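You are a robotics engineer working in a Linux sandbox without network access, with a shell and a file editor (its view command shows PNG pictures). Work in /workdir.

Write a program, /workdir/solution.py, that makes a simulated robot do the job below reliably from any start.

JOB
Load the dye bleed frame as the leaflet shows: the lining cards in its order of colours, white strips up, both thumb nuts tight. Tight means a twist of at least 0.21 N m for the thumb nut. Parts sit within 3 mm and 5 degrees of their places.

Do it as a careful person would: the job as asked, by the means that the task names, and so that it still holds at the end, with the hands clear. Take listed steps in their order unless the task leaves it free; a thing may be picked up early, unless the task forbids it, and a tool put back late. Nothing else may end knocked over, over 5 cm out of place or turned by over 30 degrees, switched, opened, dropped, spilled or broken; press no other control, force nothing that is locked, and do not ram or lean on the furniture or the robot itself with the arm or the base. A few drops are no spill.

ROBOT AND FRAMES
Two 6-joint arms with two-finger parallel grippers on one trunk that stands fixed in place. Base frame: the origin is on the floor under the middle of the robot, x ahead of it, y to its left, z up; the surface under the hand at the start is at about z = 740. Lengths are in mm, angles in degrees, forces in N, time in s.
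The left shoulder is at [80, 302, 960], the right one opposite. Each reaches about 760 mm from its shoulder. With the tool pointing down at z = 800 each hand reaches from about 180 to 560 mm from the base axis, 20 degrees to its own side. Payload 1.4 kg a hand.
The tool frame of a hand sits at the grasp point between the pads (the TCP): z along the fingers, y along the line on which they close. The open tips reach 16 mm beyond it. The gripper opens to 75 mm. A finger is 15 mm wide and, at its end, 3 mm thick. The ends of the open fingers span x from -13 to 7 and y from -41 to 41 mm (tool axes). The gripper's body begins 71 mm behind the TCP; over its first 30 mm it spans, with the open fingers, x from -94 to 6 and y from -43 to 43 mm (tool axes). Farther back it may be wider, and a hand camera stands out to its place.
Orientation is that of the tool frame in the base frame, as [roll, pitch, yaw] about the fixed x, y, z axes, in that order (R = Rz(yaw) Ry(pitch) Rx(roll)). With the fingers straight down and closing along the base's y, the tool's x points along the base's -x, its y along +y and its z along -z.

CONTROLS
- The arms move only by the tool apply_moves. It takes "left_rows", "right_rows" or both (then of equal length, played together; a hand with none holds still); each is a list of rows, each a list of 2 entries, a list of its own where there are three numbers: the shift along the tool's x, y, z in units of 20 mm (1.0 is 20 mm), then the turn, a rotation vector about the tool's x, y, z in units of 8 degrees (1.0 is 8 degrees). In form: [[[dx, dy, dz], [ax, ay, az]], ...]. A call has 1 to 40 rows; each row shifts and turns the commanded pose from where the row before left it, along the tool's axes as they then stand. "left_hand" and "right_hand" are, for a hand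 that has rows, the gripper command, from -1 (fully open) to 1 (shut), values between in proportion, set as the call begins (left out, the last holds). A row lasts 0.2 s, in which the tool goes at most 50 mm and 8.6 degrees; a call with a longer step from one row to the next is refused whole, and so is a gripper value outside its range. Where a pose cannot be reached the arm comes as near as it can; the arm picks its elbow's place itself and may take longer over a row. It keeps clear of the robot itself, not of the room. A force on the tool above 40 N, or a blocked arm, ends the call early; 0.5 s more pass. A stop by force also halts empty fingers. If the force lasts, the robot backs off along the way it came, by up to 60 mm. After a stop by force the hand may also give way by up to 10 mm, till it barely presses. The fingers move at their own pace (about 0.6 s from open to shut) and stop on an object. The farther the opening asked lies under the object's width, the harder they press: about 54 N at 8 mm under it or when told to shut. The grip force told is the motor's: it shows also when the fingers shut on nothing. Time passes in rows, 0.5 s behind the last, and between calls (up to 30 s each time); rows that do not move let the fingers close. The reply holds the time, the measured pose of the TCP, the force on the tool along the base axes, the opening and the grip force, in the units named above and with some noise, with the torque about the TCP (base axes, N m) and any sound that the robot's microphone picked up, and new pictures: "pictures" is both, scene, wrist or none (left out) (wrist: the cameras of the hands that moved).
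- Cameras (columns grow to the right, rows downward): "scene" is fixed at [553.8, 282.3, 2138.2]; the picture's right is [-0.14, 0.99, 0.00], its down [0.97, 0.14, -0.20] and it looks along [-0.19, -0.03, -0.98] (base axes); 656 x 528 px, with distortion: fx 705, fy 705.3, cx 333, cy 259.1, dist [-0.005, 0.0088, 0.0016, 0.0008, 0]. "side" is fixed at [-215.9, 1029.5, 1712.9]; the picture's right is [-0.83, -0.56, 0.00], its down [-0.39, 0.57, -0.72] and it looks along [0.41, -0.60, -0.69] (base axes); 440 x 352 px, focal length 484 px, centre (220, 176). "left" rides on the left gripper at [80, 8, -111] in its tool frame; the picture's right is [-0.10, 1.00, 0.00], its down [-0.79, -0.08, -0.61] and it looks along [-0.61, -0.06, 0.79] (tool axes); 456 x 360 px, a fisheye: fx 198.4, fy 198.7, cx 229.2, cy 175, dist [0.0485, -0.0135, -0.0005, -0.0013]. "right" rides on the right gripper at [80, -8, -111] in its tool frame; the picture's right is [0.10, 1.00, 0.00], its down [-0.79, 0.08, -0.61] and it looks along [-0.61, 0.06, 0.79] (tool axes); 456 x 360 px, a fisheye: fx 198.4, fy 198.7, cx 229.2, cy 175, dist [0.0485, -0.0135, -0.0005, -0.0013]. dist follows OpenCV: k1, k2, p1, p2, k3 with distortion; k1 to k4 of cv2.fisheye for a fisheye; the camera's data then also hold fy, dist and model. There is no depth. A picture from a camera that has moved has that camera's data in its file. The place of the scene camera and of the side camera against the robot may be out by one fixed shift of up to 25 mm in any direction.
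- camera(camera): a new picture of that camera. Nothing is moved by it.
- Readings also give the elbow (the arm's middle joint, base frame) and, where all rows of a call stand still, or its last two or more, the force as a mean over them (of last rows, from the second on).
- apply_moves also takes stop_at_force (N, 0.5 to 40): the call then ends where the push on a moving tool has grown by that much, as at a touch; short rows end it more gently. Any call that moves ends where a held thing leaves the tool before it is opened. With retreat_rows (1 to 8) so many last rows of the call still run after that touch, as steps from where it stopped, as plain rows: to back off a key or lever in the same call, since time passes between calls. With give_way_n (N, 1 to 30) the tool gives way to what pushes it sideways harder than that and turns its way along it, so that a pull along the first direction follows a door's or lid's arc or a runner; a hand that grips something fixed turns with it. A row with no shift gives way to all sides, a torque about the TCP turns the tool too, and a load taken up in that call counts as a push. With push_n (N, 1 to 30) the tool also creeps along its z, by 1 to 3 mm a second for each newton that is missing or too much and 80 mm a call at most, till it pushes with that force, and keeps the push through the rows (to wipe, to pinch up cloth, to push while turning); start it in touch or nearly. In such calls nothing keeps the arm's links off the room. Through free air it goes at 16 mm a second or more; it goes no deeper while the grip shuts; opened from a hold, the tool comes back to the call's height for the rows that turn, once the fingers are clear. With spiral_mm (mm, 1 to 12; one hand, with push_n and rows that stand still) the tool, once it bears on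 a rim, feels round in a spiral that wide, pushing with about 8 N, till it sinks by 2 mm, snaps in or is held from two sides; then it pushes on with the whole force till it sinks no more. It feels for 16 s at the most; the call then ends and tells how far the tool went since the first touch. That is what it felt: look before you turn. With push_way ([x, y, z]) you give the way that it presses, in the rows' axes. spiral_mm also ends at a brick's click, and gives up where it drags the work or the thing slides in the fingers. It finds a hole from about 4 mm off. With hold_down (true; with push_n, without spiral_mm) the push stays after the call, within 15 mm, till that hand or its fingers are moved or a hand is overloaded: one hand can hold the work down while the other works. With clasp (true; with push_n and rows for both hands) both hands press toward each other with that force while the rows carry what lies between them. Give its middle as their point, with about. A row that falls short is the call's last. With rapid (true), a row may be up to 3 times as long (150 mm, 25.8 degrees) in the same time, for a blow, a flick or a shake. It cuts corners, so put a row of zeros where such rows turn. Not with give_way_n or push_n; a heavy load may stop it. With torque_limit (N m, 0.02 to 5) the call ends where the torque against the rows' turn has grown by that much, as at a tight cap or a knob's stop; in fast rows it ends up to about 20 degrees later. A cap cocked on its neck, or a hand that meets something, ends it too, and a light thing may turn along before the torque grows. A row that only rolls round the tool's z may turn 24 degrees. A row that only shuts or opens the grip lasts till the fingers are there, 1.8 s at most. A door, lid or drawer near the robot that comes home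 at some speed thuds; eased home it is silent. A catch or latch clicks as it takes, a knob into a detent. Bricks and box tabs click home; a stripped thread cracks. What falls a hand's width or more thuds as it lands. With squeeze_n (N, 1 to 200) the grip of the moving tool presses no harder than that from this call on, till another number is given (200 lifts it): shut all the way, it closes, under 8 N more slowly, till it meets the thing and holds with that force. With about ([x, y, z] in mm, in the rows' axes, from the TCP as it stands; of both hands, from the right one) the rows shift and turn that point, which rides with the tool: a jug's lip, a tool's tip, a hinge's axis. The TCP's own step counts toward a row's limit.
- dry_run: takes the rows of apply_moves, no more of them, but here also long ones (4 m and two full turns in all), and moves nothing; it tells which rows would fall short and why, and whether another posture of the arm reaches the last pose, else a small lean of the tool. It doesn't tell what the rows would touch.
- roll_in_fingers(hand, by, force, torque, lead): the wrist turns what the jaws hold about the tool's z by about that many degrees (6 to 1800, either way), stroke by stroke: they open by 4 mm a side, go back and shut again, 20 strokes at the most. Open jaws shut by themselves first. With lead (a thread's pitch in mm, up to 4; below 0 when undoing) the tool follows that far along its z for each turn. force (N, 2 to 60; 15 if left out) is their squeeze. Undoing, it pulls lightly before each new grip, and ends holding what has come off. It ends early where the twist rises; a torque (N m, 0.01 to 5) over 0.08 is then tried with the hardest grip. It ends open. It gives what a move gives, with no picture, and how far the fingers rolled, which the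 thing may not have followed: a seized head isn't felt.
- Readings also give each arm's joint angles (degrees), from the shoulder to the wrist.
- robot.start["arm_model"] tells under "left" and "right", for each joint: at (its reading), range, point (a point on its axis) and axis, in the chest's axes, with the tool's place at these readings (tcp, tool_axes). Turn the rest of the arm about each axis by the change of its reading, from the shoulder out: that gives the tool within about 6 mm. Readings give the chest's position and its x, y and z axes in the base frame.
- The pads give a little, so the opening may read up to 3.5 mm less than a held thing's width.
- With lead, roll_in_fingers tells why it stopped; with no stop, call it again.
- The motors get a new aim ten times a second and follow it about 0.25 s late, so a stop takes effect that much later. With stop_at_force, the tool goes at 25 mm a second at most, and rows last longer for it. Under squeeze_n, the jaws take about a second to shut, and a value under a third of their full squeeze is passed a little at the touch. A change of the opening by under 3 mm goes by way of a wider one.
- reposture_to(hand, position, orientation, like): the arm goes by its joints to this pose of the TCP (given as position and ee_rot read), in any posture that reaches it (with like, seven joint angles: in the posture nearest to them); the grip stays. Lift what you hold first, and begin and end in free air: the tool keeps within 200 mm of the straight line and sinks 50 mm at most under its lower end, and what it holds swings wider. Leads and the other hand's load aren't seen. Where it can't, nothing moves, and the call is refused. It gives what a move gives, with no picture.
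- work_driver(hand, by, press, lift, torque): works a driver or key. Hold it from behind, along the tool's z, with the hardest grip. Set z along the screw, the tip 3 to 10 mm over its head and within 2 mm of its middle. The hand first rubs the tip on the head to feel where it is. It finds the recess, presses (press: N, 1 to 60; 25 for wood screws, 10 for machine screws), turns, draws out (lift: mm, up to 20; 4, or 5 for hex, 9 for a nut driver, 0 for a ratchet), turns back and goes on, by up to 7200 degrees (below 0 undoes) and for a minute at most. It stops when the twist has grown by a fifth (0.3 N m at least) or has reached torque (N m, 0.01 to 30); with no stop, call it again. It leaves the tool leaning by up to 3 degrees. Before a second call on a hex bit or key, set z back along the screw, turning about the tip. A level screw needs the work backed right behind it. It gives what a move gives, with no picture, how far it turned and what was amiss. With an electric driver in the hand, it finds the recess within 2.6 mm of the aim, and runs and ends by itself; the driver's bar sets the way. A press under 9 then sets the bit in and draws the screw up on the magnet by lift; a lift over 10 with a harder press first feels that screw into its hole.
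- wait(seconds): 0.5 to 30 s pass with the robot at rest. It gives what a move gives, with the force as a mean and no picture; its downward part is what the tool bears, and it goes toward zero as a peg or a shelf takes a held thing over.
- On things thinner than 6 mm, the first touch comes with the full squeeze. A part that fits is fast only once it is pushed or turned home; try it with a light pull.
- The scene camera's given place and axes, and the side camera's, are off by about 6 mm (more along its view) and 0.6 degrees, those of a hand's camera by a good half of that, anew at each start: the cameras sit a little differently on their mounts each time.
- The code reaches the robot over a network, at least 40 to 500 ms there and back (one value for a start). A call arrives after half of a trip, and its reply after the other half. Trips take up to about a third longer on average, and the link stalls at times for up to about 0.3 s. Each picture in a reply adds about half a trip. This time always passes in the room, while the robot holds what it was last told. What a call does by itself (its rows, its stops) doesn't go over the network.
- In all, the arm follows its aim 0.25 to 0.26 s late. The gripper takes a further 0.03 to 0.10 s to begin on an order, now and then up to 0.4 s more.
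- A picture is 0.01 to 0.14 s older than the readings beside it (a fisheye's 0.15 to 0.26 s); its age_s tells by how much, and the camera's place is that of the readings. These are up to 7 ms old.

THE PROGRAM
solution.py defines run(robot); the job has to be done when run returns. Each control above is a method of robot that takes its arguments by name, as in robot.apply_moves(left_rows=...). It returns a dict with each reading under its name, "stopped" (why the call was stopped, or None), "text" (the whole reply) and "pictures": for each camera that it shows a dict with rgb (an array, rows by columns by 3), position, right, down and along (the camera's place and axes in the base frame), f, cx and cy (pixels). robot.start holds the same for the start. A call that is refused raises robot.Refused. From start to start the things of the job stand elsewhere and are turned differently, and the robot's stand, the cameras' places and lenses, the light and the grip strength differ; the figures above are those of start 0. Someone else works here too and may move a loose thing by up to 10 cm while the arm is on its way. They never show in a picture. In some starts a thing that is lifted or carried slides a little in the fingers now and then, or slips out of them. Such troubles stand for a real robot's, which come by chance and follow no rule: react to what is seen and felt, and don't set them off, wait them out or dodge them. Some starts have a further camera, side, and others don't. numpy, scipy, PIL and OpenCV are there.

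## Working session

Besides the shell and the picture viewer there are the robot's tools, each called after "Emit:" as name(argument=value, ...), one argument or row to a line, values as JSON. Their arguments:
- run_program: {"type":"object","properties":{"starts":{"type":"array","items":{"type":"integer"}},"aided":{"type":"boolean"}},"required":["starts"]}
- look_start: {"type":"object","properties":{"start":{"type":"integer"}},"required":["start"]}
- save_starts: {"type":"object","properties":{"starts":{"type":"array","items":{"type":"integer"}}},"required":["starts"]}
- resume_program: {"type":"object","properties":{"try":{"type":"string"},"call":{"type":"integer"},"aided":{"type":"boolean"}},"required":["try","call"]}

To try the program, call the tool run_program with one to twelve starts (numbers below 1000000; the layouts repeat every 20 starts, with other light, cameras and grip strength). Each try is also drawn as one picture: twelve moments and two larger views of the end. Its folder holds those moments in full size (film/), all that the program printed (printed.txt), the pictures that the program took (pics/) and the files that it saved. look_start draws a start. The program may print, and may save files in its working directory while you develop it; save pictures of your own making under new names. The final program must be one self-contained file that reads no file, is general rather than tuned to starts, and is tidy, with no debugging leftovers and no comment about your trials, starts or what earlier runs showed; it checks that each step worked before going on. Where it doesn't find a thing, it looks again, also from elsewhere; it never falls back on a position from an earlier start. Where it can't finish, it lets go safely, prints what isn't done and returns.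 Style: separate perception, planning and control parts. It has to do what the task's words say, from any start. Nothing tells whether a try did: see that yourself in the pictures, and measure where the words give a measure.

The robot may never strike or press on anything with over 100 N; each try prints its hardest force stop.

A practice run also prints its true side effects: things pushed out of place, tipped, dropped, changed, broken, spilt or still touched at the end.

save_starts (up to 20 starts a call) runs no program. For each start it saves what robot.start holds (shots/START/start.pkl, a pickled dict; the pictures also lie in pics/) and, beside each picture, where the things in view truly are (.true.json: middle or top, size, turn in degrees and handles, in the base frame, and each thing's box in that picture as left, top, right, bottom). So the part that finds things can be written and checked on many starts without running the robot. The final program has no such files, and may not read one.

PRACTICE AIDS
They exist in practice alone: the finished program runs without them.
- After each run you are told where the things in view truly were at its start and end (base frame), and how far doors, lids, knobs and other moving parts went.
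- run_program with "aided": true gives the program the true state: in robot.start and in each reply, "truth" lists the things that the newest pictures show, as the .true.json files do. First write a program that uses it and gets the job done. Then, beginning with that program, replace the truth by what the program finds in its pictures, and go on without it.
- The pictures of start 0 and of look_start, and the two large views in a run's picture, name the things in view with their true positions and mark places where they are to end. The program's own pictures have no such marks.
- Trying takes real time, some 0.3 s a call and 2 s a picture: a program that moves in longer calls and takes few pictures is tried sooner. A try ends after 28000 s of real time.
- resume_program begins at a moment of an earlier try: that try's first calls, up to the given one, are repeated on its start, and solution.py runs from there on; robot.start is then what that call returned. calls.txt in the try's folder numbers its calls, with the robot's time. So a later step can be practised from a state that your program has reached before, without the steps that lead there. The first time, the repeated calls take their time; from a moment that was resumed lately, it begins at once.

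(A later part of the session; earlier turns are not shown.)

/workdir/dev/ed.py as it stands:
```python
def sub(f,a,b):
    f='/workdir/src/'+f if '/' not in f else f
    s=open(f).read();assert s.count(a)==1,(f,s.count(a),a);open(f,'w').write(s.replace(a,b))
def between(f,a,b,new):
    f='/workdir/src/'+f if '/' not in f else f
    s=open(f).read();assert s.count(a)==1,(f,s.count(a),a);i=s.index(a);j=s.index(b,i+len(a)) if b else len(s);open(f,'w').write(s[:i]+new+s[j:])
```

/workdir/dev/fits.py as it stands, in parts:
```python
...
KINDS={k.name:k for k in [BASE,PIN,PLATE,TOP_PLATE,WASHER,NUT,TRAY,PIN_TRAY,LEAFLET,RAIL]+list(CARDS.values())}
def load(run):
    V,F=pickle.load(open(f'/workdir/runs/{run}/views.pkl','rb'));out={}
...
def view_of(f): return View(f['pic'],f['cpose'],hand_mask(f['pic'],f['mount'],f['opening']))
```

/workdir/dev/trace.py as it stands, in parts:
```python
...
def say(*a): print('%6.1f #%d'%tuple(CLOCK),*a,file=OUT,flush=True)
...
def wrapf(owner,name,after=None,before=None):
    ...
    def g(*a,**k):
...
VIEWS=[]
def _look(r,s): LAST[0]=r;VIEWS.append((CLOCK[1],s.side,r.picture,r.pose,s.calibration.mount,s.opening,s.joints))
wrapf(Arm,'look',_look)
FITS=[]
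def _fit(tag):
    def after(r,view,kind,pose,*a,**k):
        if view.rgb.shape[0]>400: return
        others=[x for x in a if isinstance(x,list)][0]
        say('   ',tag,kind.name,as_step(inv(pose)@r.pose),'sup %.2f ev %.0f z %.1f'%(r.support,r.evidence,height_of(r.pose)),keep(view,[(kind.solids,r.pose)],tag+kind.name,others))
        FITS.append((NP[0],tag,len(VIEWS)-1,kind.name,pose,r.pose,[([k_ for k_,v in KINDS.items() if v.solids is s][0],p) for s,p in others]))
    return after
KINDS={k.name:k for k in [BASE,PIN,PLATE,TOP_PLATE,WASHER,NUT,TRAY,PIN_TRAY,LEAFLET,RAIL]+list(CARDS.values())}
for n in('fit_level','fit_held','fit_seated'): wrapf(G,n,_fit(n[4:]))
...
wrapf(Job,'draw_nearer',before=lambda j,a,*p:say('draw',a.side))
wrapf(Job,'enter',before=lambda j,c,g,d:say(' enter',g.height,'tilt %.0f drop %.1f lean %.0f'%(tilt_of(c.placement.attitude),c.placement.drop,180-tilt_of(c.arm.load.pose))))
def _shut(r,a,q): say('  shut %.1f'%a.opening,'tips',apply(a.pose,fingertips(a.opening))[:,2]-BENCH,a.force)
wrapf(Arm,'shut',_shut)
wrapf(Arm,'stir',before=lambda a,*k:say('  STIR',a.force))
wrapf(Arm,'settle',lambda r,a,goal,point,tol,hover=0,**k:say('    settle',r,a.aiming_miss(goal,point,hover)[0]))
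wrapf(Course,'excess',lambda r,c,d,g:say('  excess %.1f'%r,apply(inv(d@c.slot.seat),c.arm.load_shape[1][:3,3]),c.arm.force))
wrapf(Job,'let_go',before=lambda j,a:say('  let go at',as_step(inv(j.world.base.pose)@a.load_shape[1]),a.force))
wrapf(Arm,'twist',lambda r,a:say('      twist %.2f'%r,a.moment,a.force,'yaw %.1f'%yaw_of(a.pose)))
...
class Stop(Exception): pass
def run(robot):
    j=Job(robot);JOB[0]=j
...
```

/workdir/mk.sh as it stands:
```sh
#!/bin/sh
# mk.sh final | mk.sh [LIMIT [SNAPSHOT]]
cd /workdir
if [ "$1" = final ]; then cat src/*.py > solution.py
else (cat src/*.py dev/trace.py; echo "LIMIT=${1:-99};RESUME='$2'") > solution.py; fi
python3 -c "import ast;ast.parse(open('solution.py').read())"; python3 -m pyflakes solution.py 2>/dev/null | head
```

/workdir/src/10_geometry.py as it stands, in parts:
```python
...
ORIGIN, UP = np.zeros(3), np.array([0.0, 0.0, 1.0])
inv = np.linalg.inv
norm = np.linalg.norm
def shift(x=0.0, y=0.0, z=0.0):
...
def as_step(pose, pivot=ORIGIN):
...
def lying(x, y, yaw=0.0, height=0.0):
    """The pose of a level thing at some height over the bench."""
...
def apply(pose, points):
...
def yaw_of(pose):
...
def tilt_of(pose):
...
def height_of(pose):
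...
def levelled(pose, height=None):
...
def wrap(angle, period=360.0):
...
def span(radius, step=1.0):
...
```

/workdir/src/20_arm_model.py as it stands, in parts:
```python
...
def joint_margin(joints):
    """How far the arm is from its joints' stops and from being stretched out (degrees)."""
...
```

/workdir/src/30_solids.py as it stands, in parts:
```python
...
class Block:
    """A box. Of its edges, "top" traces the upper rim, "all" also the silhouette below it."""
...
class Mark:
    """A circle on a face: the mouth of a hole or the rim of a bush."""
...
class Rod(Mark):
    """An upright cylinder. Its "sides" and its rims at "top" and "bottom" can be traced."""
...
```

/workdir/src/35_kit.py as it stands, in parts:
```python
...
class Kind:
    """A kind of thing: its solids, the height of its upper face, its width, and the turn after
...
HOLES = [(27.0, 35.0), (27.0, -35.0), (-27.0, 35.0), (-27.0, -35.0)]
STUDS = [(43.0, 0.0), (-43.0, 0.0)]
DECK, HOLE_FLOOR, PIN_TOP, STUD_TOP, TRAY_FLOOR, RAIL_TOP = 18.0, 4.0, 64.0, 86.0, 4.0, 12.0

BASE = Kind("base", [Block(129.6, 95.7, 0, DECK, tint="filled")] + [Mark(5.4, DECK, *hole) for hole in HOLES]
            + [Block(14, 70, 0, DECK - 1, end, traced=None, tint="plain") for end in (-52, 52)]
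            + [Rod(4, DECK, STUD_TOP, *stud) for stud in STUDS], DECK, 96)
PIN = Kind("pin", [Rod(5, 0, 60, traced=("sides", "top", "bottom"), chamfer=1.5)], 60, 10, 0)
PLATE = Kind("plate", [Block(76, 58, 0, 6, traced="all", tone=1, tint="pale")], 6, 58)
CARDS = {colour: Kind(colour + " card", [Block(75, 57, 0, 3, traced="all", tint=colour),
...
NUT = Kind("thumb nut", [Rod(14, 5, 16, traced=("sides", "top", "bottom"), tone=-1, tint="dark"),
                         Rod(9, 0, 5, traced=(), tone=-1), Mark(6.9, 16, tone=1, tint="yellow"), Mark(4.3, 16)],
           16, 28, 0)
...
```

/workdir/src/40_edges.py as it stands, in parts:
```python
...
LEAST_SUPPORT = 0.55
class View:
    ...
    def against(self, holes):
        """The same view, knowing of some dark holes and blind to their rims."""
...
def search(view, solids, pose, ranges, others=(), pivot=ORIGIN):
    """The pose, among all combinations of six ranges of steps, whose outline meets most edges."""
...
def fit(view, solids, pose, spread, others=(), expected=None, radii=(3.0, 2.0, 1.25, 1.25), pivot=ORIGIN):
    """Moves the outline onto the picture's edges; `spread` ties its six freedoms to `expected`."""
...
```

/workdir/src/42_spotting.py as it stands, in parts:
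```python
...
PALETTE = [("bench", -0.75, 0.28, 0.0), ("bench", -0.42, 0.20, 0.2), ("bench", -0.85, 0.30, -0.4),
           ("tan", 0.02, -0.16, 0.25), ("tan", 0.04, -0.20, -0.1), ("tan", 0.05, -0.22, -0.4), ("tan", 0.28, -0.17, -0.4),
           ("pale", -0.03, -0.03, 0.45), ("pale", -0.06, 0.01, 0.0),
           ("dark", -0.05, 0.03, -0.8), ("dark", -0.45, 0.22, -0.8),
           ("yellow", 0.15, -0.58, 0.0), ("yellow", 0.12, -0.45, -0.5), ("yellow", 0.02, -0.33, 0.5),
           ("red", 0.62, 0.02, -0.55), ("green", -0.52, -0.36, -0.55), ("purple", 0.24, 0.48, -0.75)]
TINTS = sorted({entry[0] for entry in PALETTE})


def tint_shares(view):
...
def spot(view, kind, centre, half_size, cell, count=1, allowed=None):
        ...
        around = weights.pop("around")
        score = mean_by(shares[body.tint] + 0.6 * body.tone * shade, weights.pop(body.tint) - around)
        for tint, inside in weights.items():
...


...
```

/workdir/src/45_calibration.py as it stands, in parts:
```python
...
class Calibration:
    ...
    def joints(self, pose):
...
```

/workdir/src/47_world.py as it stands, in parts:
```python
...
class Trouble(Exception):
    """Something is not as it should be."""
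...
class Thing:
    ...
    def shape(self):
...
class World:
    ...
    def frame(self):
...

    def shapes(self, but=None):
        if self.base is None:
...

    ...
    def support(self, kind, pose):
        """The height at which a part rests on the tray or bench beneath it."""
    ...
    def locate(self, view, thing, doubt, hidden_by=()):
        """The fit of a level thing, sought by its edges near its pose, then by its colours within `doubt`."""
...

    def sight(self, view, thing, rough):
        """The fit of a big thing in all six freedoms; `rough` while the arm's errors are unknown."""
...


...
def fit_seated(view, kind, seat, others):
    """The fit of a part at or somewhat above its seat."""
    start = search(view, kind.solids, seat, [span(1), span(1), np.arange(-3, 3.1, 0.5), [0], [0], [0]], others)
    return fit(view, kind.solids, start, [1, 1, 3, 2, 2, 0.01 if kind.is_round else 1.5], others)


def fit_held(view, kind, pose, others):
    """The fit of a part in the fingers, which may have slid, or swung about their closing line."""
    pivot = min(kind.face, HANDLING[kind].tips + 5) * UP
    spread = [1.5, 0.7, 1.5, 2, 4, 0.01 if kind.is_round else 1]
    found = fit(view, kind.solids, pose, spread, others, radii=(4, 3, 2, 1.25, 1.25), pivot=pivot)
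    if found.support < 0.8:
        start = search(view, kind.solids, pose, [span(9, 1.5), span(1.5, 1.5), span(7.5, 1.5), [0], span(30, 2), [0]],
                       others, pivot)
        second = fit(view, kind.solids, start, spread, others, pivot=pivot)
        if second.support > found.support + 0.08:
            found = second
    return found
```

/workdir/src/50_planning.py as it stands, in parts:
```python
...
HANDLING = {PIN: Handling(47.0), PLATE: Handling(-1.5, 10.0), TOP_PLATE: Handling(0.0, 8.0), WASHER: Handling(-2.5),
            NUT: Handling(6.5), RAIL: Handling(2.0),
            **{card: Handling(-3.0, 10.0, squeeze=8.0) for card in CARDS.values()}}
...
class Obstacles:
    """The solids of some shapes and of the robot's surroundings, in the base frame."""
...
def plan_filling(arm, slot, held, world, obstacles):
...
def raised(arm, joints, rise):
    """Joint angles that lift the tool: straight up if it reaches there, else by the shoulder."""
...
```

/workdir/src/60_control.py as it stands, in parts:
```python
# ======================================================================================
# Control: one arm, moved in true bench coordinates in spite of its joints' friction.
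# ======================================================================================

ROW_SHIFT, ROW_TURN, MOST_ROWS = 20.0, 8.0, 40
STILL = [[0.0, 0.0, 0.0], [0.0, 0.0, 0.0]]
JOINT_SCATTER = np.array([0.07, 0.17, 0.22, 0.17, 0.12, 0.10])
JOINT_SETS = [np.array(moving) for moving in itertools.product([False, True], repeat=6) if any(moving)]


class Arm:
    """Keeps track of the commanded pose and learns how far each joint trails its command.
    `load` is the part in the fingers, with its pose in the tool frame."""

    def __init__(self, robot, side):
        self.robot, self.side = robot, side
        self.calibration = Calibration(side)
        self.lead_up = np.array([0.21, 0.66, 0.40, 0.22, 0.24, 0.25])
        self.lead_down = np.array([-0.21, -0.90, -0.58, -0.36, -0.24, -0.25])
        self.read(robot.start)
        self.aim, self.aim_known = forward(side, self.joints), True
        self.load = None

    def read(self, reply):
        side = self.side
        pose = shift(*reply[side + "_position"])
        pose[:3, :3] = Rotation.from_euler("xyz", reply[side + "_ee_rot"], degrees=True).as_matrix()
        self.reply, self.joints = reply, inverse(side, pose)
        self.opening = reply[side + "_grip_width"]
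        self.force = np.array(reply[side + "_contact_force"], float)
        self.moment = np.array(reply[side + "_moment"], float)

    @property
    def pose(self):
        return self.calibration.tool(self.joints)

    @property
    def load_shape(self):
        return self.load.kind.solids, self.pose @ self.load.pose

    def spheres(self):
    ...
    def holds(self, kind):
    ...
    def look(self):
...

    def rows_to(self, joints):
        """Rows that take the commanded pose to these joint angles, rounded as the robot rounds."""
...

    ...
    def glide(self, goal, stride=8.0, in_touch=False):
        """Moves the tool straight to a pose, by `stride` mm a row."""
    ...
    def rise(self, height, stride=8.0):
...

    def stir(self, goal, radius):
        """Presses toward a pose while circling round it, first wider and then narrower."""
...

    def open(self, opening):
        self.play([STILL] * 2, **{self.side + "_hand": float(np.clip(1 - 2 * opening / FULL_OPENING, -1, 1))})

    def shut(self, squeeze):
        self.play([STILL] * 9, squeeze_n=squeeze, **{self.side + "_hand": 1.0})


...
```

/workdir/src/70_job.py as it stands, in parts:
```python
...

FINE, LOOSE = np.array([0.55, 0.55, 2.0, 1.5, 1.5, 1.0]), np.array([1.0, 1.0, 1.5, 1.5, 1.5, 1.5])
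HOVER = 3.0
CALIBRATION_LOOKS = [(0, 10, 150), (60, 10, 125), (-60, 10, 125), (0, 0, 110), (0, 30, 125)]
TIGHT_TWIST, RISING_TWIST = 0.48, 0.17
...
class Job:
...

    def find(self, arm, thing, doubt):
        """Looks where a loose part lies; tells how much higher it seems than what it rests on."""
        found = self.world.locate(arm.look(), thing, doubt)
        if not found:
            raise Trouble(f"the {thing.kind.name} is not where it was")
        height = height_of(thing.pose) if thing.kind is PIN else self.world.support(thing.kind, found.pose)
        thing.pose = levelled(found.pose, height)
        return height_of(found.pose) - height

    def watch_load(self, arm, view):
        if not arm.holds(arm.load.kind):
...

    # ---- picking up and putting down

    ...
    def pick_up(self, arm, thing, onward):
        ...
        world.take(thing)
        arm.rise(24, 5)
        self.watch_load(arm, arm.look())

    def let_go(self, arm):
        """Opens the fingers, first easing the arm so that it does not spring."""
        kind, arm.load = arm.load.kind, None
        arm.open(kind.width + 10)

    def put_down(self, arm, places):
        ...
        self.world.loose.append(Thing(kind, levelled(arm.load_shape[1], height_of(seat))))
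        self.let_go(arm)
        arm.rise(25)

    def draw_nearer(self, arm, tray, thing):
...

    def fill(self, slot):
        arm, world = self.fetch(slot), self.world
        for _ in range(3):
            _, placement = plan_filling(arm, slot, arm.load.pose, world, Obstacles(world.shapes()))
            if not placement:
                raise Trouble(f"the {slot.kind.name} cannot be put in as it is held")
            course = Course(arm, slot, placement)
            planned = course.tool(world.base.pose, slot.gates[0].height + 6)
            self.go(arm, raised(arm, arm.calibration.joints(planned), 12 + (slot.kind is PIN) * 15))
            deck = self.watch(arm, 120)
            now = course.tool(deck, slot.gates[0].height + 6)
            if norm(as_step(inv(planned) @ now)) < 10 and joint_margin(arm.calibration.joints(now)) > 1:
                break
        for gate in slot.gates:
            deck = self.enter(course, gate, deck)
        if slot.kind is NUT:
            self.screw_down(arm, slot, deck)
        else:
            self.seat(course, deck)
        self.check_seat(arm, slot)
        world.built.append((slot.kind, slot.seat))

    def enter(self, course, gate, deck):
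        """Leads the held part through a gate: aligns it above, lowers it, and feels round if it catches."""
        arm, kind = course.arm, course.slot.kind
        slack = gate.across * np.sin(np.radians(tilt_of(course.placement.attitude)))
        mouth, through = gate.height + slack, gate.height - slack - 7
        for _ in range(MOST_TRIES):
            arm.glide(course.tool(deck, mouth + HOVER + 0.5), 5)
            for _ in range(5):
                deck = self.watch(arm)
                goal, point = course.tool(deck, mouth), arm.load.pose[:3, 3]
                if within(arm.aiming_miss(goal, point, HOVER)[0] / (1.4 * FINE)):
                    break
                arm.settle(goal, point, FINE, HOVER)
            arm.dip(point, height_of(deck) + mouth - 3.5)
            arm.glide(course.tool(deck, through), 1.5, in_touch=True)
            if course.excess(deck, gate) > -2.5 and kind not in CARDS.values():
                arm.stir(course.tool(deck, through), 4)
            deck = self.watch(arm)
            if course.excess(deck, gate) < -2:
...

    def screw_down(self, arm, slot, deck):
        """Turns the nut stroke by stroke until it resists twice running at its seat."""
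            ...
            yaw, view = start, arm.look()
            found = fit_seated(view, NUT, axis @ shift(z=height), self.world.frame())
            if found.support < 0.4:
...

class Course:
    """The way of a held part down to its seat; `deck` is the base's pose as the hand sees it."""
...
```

```bash
cd /workdir && sed -n 20,84p runs/017_start10/out.txt | cut -c1-120 | grep -v "level base"; python3 dev/v.py 017_start10 380,170,520,380 1.7 5 14 15 17 19 21 27 33 41 45 47
```

```text
  80.6 #24 === FILL 0 pin
  80.6 #24 pick left pin [308.22 272.83 744.  ]
  87.0 #27     level pin [-2.27  0.54  0.63 -0.23  0.06  0.  ] sup 0.96 n 51 z 4.6 v012
  89.8 #29     level pin [-1.03  0.74 -0.62 -0.03  0.01  0.  ] sup 0.98 n 50 z 3.4 v013
  92.6 #31     settle True [ 0.76 -0.15  0.23  0.06  0.66  0.02]
  97.1 #33   shut 8.5 tips [50.33 50.26 51.21 51.14] [-0.8 -0.8  0.7]
 100.0 #35     held pin [-0.46 -0.32  0.74 -0.42  0.18  0.  ] sup 1.00 n 44 z 28.5 v014
 107.8 #37     held pin [-0.43  0.59  0.46  0.77 -0.06  0.  ] sup 1.00 n 45 z 50.7 v015
 107.8 #37  enter 18.0 tilt 0 drop 0.5 lean 5
 111.1 #39     held pin [-2.21  0.16  0.11 -0.09  2.15  0.  ] sup 1.00 n 23 z 19.8 v017
 121.2 #47     settle True [ 0.01  0.69  0.61 -0.46  0.27 -0.63]
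 122.2 #48     held pin [-1.25 -0.08  0.01 -0.14  1.34  0.  ] sup 1.00 n 27 z 19.6 v019
 127.4 #52     settle True [-0.23  0.06 -0.27 -0.24  0.29 -0.96]
 128.4 #53     held pin [-0.5   0.11  0.03  0.12  0.62  0.  ] sup 1.00 n 24 z 21.1 v021
 129.8 #54     settle True [-0.22  0.48 -0.36 -0.86  0.52 -0.77]
 130.9 #55     held pin [ 0.17 -0.03 -0.08 -0.01 -0.12 -0.  ] sup 1.00 n 27 z 21.0 v023
 132.4 #56     settle True [-0.42  0.3  -0.37 -0.81  0.49 -0.8 ]
 133.4 #57     held pin [-0.04 -0.07 -0.09 -0.11  0.13  0.  ] sup 1.00 n 26 z 21.0 v025
 137.3 #59   excess 0.0 [-0.62 -0.4  14.01] [ 1.9 -1.   7. ]
 137.3 #59   STIR [ 1.9 -1.   7. ]
 145.5 #61     held pin [-0.15  0.18 -0.16  0.26  0.08  0.  ] sup 1.00 n 16 z 17.8 v027
 145.5 #61   excess 0.7 [-1.55 -2.14 14.74] [-1.6 -0.2  3.3]
 147.8 #63     held pin [-0.48 -0.    0.07  0.05  0.54 -0.  ] sup 1.00 n 22 z 18.9 v029
 149.2 #64     settle True [-0.45 -0.13  0.94 -0.03  0.65 -0.2 ]
 150.2 #65     held pin [-0.48  0.19 -0.03  0.28  0.46 -0.  ] sup 1.00 n 19 z 19.4 v031
 153.8 #67   excess -0.2 [-1.13 -1.72 13.76] [-2.3  1.   2.9]
 153.8 #67   STIR [-2.3  1.   2.9]
 162.2 #69     held pin [ 0.58  0.11  0.    0.24 -0.42 -0.  ] sup 1.00 n 14 z 17.8 v033
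 162.2 #69   excess 0.9 [-2.46 -1.67 14.95] [-1.4  0.5  3.9]
 164.4 #71     held pin [-0.16 -0.26 -0.05 -0.38  0.3  -0.  ] sup 1.00 n 17 z 19.6 v035
 167.0 #73     settle True [-0.32 -0.11  0.74 -0.12  0.12 -0.04]
 168.0 #74     held pin [-0.47  0.16  0.07  0.23  0.51 -0.  ] sup 1.00 n 18 z 20.4 v037
 170.7 #76     settle True [ 0.14 -0.48  0.45 -0.47  0.23  0.05]
 171.7 #77     held pin [-0.36  0.03 -0.13  0.02  0.36  0.  ] sup 1.00 n 18 z 20.2 v039
 175.2 #79   excess -0.3 [ 0.45 -1.83 13.74] [-0.1 -1.3  6.6]
 175.2 #79   STIR [-0.1 -1.3  6.6]
 183.5 #81     held pin [ 0.38 -0.11 -0.07 -0.14 -0.27 -0.  ] sup 1.00 n 11 z 17.7 v041
 183.5 #81   excess 0.6 [-0.91 -0.94 14.55] [-1.   0.2  3. ]
 185.8 #83     held pin [ 4.43 -0.44  0.42 -0.55 -4.81 -0.  ] sup 1.00 n 29 z 23.2 v043
 187.3 #84     settle True [ 0.17  0.4  -1.69  0.55 -0.4   0.27]
 188.3 #85     held pin [-0.08 -0.03  0.18 -0.15 -0.35 -0.  ] sup 1.00 n 33 z 22.4 v045
 191.7 #87   excess -6.5 [ 0.08 -0.16  7.49] [ 1.9 -0.5 -0.2]
 192.7 #88     held pin [-0.26 -0.04  0.06 -0.04  0.33 -0.  ] sup 1.00 n 14 z 10.9 v047
 192.7 #88   excess -7.2 [ 0.42 -0.46  6.81] [ 2.2  0.  -1.3]
 194.3 #89   let go at [ 28.1   33.36   4.37  -0.16   0.22 119.89] [0.8 0.  2. ]
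 198.5 #92     seated pin [ 0.24 -0.89  2.09 -0.14 -0.02 -0.  ] sup 1.00 n 43 z 5.9 v050
 198.5 #92 === FILL 1 pin
```

View /workdir/tmp/a.png

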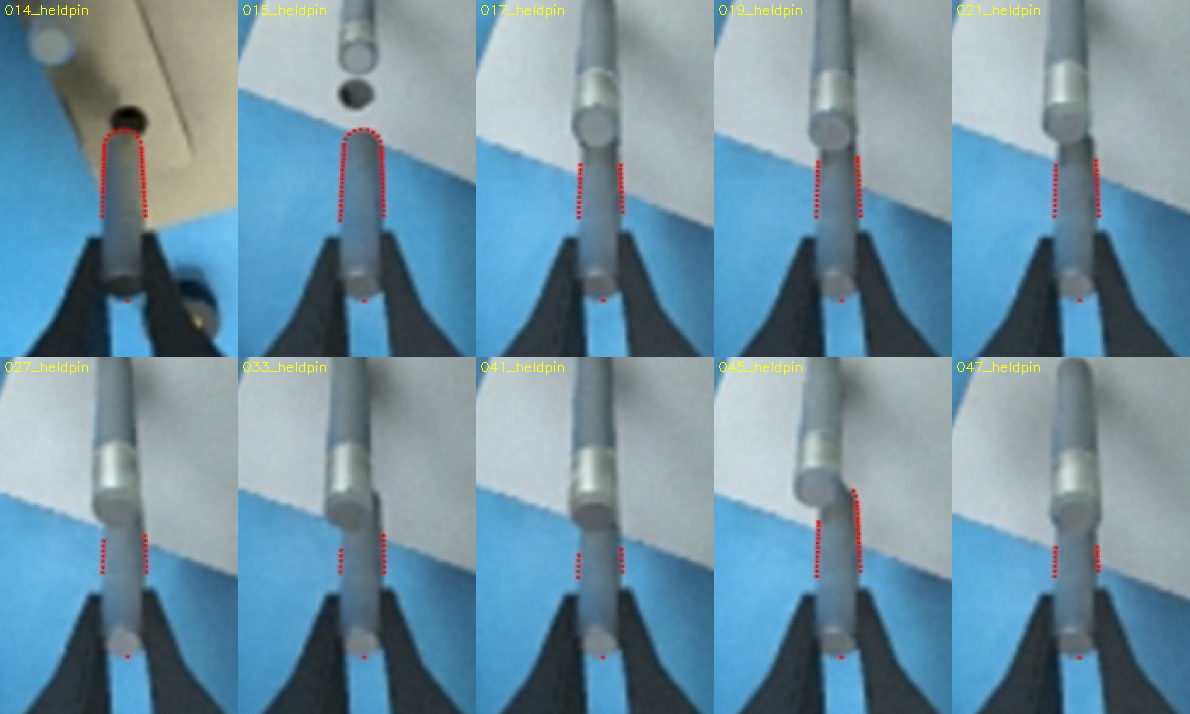

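```bash
cd /workdir && python3 - <<'E'
exec(open('/workdir/dev/ed.py').read())
between('src/47_world.py','def fit_held(',None,'''def fit_held(view, kind, pose, others):
    """Two fits of a part in the fingers: where it was, and where it has slid or swung to (or None)."""
    pivot, spin = min(kind.face, HANDLING[kind].tips + 5) * UP, 0.01 if kind.is_round else 1.0
    steady = fit(view, kind.solids, pose, [1.0, 0.5, 0.4 if kind is PIN else 1.0, 1.2, 1.3, spin], others, pivot=pivot)
    best, best_evidence = None, steady.evidence + 2
    ranges = [[span(2.4, 0.6), [0], np.arange(-5, 2.1), [0], span(10, 1), [0]]]
    if steady.support < 0.7 and kind is not PIN:
        ranges.append([span(9, 1.5), span(1.5, 1.5), span(7.5, 1.5), [0], span(30, 2), [0]])
    for steps in ranges:
        start = search(view, kind.solids, steady.pose, steps, others, pivot)
        found = fit(view, kind.solids, start, [1.0, 0.5, 1.0, 1.2, 2.0, spin], others, radii=(2, 1.25, 1.25), pivot=pivot)
        step = as_step(inv(steady.pose) @ found.pose, pivot)
        evidence = found.evidence - 0.6 * norm(step[:3]) - 0.25 * abs(step[4])
        if evidence > best_evidence and found.support > LEAST_SUPPORT:
            best, best_evidence = found, evidence
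    return steady, best
''')
sub('src/35_kit.py','''Block(76, 58, 0, 6, traced="all", tone=1, tint="pale")], 6, 58)''','''Block(76, 58, 0, 6, traced="all", tint="pale")], 6, 58)''')
sub('src/42_spotting.py','''0.6 * body.tone * shade''','''SHADING.get(body.tint, 0.0) * shade''')
sub('src/42_spotting.py','''TINTS = sorted({entry[0] for entry in PALETTE})
''','''TINTS = sorted({entry[0] for entry in PALETTE})
SHADING = {"pale": 0.6, "dark": -0.6}
''')
sub('src/35_kit.py','''BASE = Kind("base", [Block(129.6, 95.7, 0, DECK, tint="filled")] + [Mark(5.4, DECK, *hole) for hole in HOLES]
''','''MOUTHS = [Mark(5.4, DECK, *hole) for hole in HOLES]
BASE = Kind("base", [Block(129.6, 95.7, 0, DECK, tint="filled")] + MOUTHS
''')
E
cat > tmp/t1.py <<'E'
exec(open('/workdir/dev/fits.py').read())
for run in sys.argv[1:]:
    F=load(run);ref=None;prev=None
    for f in F.values():
        if f['tag']=='level' and f['kind'] is not BASE: ref=None
        if f['tag']!='held': continue
        if ref is None: ref=inv(f['tool'])@f['pose'];r0=ref;cnt=0;print('--')
        nb=F.get(f['n']+1);others=f['others']
        if nb and nb['kind'] is BASE:
            d=nb['res']@inv(others[0][1]);others=[(s,d@p) for s,p in others]
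        v=view_of(f).against([(MOUTHS,others[0][1])]);pose=f['tool']@ref
        t=time.time();a,b=fit_held(v,f['kind'],pose,[(others[0][0][7:],others[0][1])]+others[1:]);cnt+=1
        if b or cnt<3: ref=inv(f['tool'])@(b or a).pose
        if b or cnt<3: print(run[-2:],f['n'],f['kind'].name[:5],'z%3d'%height_of(pose),'|%.2f %3.0f'%(a.support,a.evidence),as_step(inv(pose)@a.pose).round(1),*(('SLID %.2f %3.0f'%(b.support,b.evidence),as_step(inv(pose)@b.pose).round(1)) if b else ()),'%.2fs'%(time.time()-t))
E
python3 tmp/t1.py 017_start0 017_start10
```

```text
--
t0 14 pin z 29 |1.00  21 [ 0.  -0.3  0.1 -0.   0.2  0. ] 0.03s
t0 15 pin z 48 |0.91  19 [-0.2  0.8  0.1  1.   0.1 -0. ] 0.02s
--
t0 27 pin z 27 |0.96  21 [ 1.5 -0.   0.   0.5 -1.  -0. ] 0.02s
t0 28 pin z 51 |1.00  24 [-0.4 -0.1  0.1 -0.1  0.7 -0. ] 0.02s
--
t0 47 pin z 30 |0.98  20 [ 2.3 -0.2  0.1 -0.  -1.4 -0. ] 0.02s
t0 48 pin z 52 |0.93  21 [-0.  -0.2  0.1 -0.1  0.4 -0. ] 0.02s
--
t0 62 pin z 29 |0.90  16 [ 1.1  0.4  0.2  0.5 -0.5  0. ] 0.03s
t0 63 pin z 47 |0.68   7 [ 0.5  0.4  0.1  0.9 -0.2 -0. ] 0.03s
--
10 14 pin z 27 |1.00  21 [-0.1 -0.3  0.1 -0.4  0.3 -0. ] 0.02s
10 15 pin z 49 |1.00  22 [-0.3  0.5  0.1  0.7  0.2  0. ] 0.02s
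--
10 53 pin z 29 |0.98  23 [ 0.7  0.3  0.1  0.4 -0.1 -0. ] 0.02s
10 54 pin z 50 |0.92  21 [-0.1 -0.4 -0.  -0.6 -0.  -0. ] 0.02s
--
10 68 pin z 25 |0.94  20 [ 0.7 -0.6  0.1 -0.1 -0.5 -0. ] 0.02s
10 69 pin z 50 |0.86  11 [-0.3  0.3  0.1  0.2  0.3 -0. ] 0.02s
--
10 83 pin z 29 |1.00  18 [ 2.5 -0.6  0.2 -0.8 -1.2  0. ] 0.02s
10 84 pin z 49 |0.95  24 [-0.1  0.   0.1  0.1  0.3  0. ] 0.02s
--
10 96 plate z 34 |0.90  40 [ 0.6 -0.1  0.7  0.2  0.3  0.1] 0.04s
10 97 plate z 34 |1.00  51 [ 0.2 -0.2 -0.1  0.3 -0.1 -0.1] 0.04s
--
10 104 plate z 33 |0.72  25 [-0.7  0.2  1.8  0.9 -2.5  0.8] SLID 0.88  38 [ 2.6 -0.1  1.9  0.8  0.6  0.5] 0.04s
10 105 plate z 32 |1.00  50 [ 0.7 -0.  -0.4 -0.2 -0.5 -0.3] 0.04s
--
10 109 plate z 36 |0.90  38 [ 0.1 -0.1  1.1  0.4  0.3 -0.1] 0.04s
10 110 plate z103 |0.92  45 [ 0.4 -0.  -0.1  0.4 -0.2  0.2] 0.04s
--
10 132 red c z 35 |0.87  52 [-1.2 -0.3  2.1 -0.6 -0.4 -0.5] 0.04s
10 133 red c z104 |0.86  54 [-0.3  0.   0.1 -0.1  0.1  0.1] 0.04s
10 137 red c z 89 |0.60  26 [ 1.5  0.1 -2.3 -1.1 -2.8 -0.1] SLID 0.91  56 [ 0.3  0.1 -2.   0.2 -4.2  0.2] 0.20s
--
10 153 plate z 34 |0.92  39 [ 0.8 -0.   1.5  0.4  0.2  0.5] 0.04s
10 154 plate z 34 |0.97  46 [ 0.2 -0.3 -0.1 -0.  -0.1 -0.5] 0.04s
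--
10 158 plate z 34 |0.89  41 [-0.4 -0.2  1.1 -0.1  0.2  0.2] 0.04s
10 159 plate z 35 |0.97  49 [ 0.  -0.1  0.1  0.2 -0.  -0.1] 0.04s
--
10 172 plate z 35 |0.89  43 [-0.6 -0.2  1.1  0.4  0.2  0.1] 0.04s
10 173 plate z 36 |0.98  51 [-0.1 -0.2  0.1  0.3  0.  -0.2] 0.04s
```

```bash
cd /workdir && python3 - <<'E'
exec(open('/workdir/dev/ed.py').read())
sub('src/35_kit.py','''BASE = Kind("base", [Block(129.6, 95.7, 0, DECK, tint="filled")] + MOUTHS
            + [Block(14, 70, 0, DECK - 1, end, traced=None, tint="plain") for end in (-52, 52)]
            + [Rod(4, DECK, STUD_TOP, *stud) for stud in STUDS], DECK, 96)
''','''SHANKS = [Rod(4, DECK, STUD_TOP, *stud) for stud in STUDS]
BASE = Kind("base", [Block(129.6, 95.7, 0, DECK, tint="filled")] + MOUTHS + SHANKS
            + [Block(14, 70, 0, DECK - 1, end, traced=None, tint="plain") for end in (-52, 52)], DECK, 96)
''')
sub('src/47_world.py','''    def shapes(self, but=None):''','''    def posts(self, deck):
        """What stands up from a base with the given pose, and so may hide a part."""
        return [(SHANKS, deck)] + [(kind.solids, deck @ seat) for kind, seat in self.built if kind in (PIN, NUT)]

    def shapes(self, but=None):''')
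sub('src/47_world.py','''[span(1), span(1), np.arange(-3, 3.1, 0.5), [0], [0], [0]]''','''[span(1), span(1), np.arange(-2, 16, 0.5), [0], [0], [0]]''')
between('src/70_job.py','    def find(self, arm, thing, doubt):','    # ---- picking up','''    def find(self, arm, thing, doubt):
        """Looks where a loose part lies; tells how much higher it seems than what it rests on."""
        found = self.world.locate(arm.look(), thing, doubt)
        if not found:
            raise Trouble(f"the {thing.kind.name} is not where it was")
        height = height_of(thing.pose) if thing.kind is PIN else self.world.support(thing.kind, found.pose)
        thing.pose = levelled(found.pose, height)
        return height_of(found.pose) - height

''')
sub('src/70_job.py','''        arm.rise(24, 5)
        self.watch_load(arm, arm.look())

    def let_go(self, arm):
        """Opens the fingers, first easing the arm so that it does not spring."""
        kind, arm.load = arm.load.kind, None
        arm.open(kind.width + 10)
''','''        arm.rise(34 if kind is PIN else 24, 5)
        arm.watch_load(arm.look(), clear=True)
''')
sub('src/70_job.py','''        self.watch_load(arm, arm.look())
        tool = seat''','''        arm.watch_load(arm.look(), clear=True)
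        tool = seat''')
sub('src/70_job.py','''        self.let_go(arm)
        arm.rise(25)
''','''        arm.let_go()
        arm.rise(25)
''')
between('src/70_job.py','    def fill(self, slot):','    def screw_down(','''    def fill(self, slot):
        arm = self.fetch(slot)
        for bias in AIM_BIASES:
            insertion = self.approach(arm, slot, bias * slot.kind.is_round)
            if insertion.lead_down():
                break
            insertion.withdraw()
        else:
            raise Trouble(f"the {slot.kind.name} does not go in")
        if slot.kind is NUT:
            self.screw_down(arm, slot, insertion.deck)
        else:
            insertion.release()
        self.check_seat(arm, slot)
        self.world.built.append((slot.kind, slot.seat))

    def approach(self, arm, slot, bias):
        """Brings the held part over its slot, planning anew if the base or the part has moved."""
        world = self.world
        for _ in range(4):
            _, placement = plan_filling(arm, slot, arm.load.pose, world, Obstacles(world.shapes()))
            if not placement:
                break
            insertion = Insertion(world, arm, slot, placement, bias)
            planned = insertion.tool(insertion.clear_height)
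            self.go(arm, raised(arm, arm.calibration.joints(planned), 27 if slot.kind is PIN else 12))
            insertion.watch(120, clear=True)
            now = insertion.tool(insertion.clear_height)
            if norm(as_step(inv(planned) @ now)) < 10 and joint_margin(arm.calibration.joints(now)) > 1:
                return insertion
        raise Trouble(f"the {slot.kind.name} cannot be put in as it is held")

    def check_seat(self, arm, slot):
        view = arm.look()
        deck = self.world.locate_base(view, 5)
        seat = deck @ slot.seat
        found = fit_seated(view, slot.kind, seat, self.world.posts(deck))
        miss = as_step(inv(seat) @ found.pose)
        if found.support < 0.4 or np.abs(miss[:3]).max() > 3.5 or norm(miss[3:5]) > 5:
            raise Trouble(f"the {slot.kind.name} does not sit right")

''')
sub('src/70_job.py','''fit_seated(view, NUT, axis @ shift(z=height), self.world.frame())''','''fit_seated(view, NUT, axis @ shift(z=height - 2), self.world.posts(deck))''')
between('src/70_job.py','class Course:','def run(robot):','')
sub('src/70_job.py','''FINE, LOOSE = np.array([0.55, 0.55, 2.0, 1.5, 1.5, 1.0]), np.array([1.0, 1.0, 1.5, 1.5, 1.5, 1.5])
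HOVER = 3.0
''','''AIM_BIASES = (0.0, 0.0, 0.0, 1.2, -1.2, 2.4, -2.4, 0.0)
''')
sub('src/47_world.py','''    def sight(self, view, thing, rough):''','''    def locate_base(self, view, doubt, hidden_by=()):
        """The base's pose as a hand sees it just now."""
        found = self.locate(view, self.base, doubt, hidden_by)
        if not found:
            raise Trouble("the base is not where it was")
        self.base.pose = levelled(found.pose, 0.0)
        return found.pose

    def sight(self, view, thing, rough):''')
sub('src/60_control.py','''    def rows_to(self, joints):''','''    def watch_load(self, view, hidden_by=(), clear=False):
        """Checks how the load sits in the fingers. Only a `clear` view may refine what is known."""
        if not self.holds(self.load.kind):
            raise Trouble(f"the {self.load.kind.name} has left the fingers")
        steady, slid = fit_held(view, self.load.kind, self.load_shape[1], hidden_by)
        if slid or (clear and steady.support > LEAST_SUPPORT):
            self.load.pose = inv(self.pose) @ (slid or steady).pose

    def rows_to(self, joints):''')
sub('src/60_control.py','''    def shut(self, squeeze):''','''    def let_go(self):
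        kind, self.load = self.load.kind, None
        self.open(kind.width + 10)

    def shut(self, squeeze):''')
between('src/60_control.py','    def stir(self, goal, radius):','    def open(','')
open('src/65_insertion.py','w').write('''
# ======================================================================================
# Control: leading a held part down to its seat, under the eye of the hand's camera.
# ======================================================================================

FINE, LOOSE = np.array([0.55, 0.55, 2.0, 1.5, 1.5, 1.0]), np.array([1.0, 1.0, 1.5, 1.5, 1.5, 1.5])
HOVER = 3.0


class Insertion:
    """`deck` is the base's pose as the hand last saw it; heights are those of the part's underside
    over the base's foot. `bias` shifts the aim along the direction that the camera judges worst."""

    def __init__(self, world, arm, slot, placement, bias):
        self.world, self.arm, self.slot, self.placement = world, arm, slot, placement
        self.deck, self.bias, self.planned_grip = world.base.pose, bias, arm.load.pose
        self.clear_height = slot.gates[0].height + 6

    def tool(self, height):
        part = self.deck @ shift(*self.slot.seat[:2, 3], height) @ self.placement.attitude @ shift(x=self.bias)
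        return part @ inv(self.arm.load.pose)

    def part(self):
        """The held part's pose on the base."""
        return inv(self.deck) @ self.arm.load_shape[1]

    def watch(self, doubt=5.0, clear=False):
        arm, view = self.arm, self.arm.look()
        if not arm.holds(self.slot.kind):
            raise Trouble(f"the {self.slot.kind.name} has left the fingers")
        self.deck = self.world.locate_base(view, doubt, [arm.load_shape])
        open_holes = [(MOUTHS, self.deck)] * (self.slot.kind is PIN)
        arm.watch_load(view.against(open_holes), self.world.posts(self.deck), clear)

    def has_swung(self):
        return norm(as_step(inv(self.planned_grip) @ self.arm.load.pose)[3:]) > 9

    def lead_down(self):
        """Takes the part as far down as the fingers go; tells whether it got there."""
        return all(self.enter(gate) for gate in self.slot.gates) and (self.slot.kind is NUT or self.lower())

    def align(self, height):
        """Holds the part just over a height, so that a dip of the shoulder brings it there."""
        arm = self.arm
        arm.glide(self.tool(height + HOVER + 0.5), 5)
        for _ in range(5):
            self.watch()
            goal, point = self.tool(height), arm.load.pose[:3, 3]
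            if self.has_swung() or within(arm.aiming_miss(goal, point, HOVER)[0] / (1.4 * FINE)):
                break
            arm.settle(goal, point, FINE, HOVER)

    def enter(self, gate):
        arm = self.arm
        slack = gate.across * np.sin(np.radians(tilt_of(self.placement.attitude)))
        self.align(gate.height + slack)
        if self.has_swung():
            return False
        arm.dip(arm.load.pose[:3, 3], height_of(self.deck) + gate.height + slack - 3.5)
        arm.glide(self.tool(gate.height - slack - 7), 1.5, in_touch=True)
        self.watch()
        excess = self.excess(gate)
        if self.slot.kind is PIN and excess > -2:
            arm.load.pose = arm.load.pose @ shift(z=-excess)
        return excess < -2 and not self.has_swung()

    def excess(self, gate):
        """How far the highest of the corners that must pass is still above the gate."""
        return apply(self.part(), gate.corners)[:, 2].max() - gate.height

    def lower(self):
        arm, slot = self.arm, self.slot
        height = slot.seat[2, 3] + (-1.0 if slot.kind is PIN else self.placement.drop)
        arm.glide(self.tool(height), 3, in_touch=True)
        for press in (0, 3):
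            if self.part()[2, 3] > height + 3:
                arm.dip(arm.load.pose[:3, 3], height_of(self.deck) + height - press)
        self.watch()
        return self.part()[2, 3] < height + 5 and not self.has_swung()

    def withdraw(self):
        self.arm.rise(max(5.0, self.clear_height + 8 - self.part()[2, 3]), 4)

    def release(self):
        clear = self.tool(self.clear_height)
        self.arm.let_go()
        self.arm.glide(clear, 6, in_touch=True)

''')
s=open('dev/trace.py').read()
s=s.replace("""def _fit(tag):
    def after(r,view,kind,pose,*a,**k):
        if view.rgb.shape[0]>400: return
        others=[x for x in a if isinstance(x,list)][0]
""","""def _fit(tag):
    def after(r,view,kind,pose,*a,**k):
        if view.rgb.shape[0]>400: return
        others=list([x for x in a if isinstance(x,(list,tuple))][0])
        if tag=='held':
            if r[1]: say('    SLID from sup %.2f ev %.0f'%(r[0].support,r[0].evidence))
            r=r[1] or r[0]
""")
s=s.replace("[([k_ for k_,v in KINDS.items() if v.solids is s][0],p) for s,p in others]","[(([k_ for k_,v in KINDS.items() if v.solids is s]+['shanks'])[0],p) for s,p in others]")
i=s.index("wrapf(Job,'enter'");j=s.index("def _shut")
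s=s[:i]+"""wrapf(Insertion,'enter',before=lambda c,g:say(' enter',g.height,'tilt %.0f drop %.1f lean %.0f'%(tilt_of(c.placement.attitude),c.placement.drop,180-tilt_of(c.arm.load.pose))),after=lambda r,c,g:say('  passed' if r else '  CAUGHT',g.height,c.slot.kind.name))
wrapf(Insertion,'lower',lambda r,c:r or say('  NOT DOWN'))
def truth_of(c):
    T=c.arm.reply.get('truth') or [];T=T['things'] if isinstance(T,dict) else T
    b=[t for t in T if t['name']=='frame base']
    if not b: return ''
    b=b[0];yaw=yaw_of(c.deck)+wrap(b['yaw']-yaw_of(c.deck),180);B=lying(*b['centre'][:2],yaw);k=c.slot.kind
    mine=apply(c.part(),[0,0,k.face/2]);t=[(apply(inv(B),t['centre']),t) for t in T if k.name.split()[-1] in t['name']]
    if not t: return 'T none'
    p,t=min(t,key=lambda x:norm(x[0]-mine));return 'T-est %s tilt %s/%.0f'%((p-mine).round(1),t['tilt'],tilt_of(c.part()))+('' if k.is_round else ' dyaw %.1f'%wrap(t['yaw']-yaw-yaw_of(c.part()),180))
wrapf(Insertion,'watch',lambda r,c,*a,**k:say('      at',(c.part()[:3,3]-[*c.slot.seat[:2,3],0]).round(1),truth_of(c)))
"""+s[j:]
s=s.replace("wrapf(Arm,'stir',before=lambda a,*k:say('  STIR',a.force))\n","")
s=s.replace("""wrapf(Course,'excess',lambda r,c,d,g:say('  excess %.1f'%r,apply(inv(d@c.slot.seat),c.arm.load_shape[1][:3,3]),c.arm.force))""","""wrapf(Insertion,'excess',lambda r,c,g:say('  excess %.1f'%r,c.arm.force))""")
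s=s.replace("""wrapf(Job,'let_go',before=lambda j,a:say('  let go at',as_step(inv(j.world.base.pose)@a.load_shape[1]),a.force))""","""wrapf(Arm,'let_go',before=lambda a:say('  let go at',as_step(inv(JOB[0].world.base.pose)@a.load_shape[1]),a.force))""")
s=s.replace("s.opening,s.joints))","s.opening,s.joints,s.reply.get('truth')))")
open('dev/trace.py','w').write(s)
s=open('dev/fits.py').read().replace("def load(run):","KINDS['shanks']=Kind('shanks',SHANKS,0,0)\ndef load(run):");open('dev/fits.py','w').write(s)
E
./mk.sh
```

```text
(no output)
```

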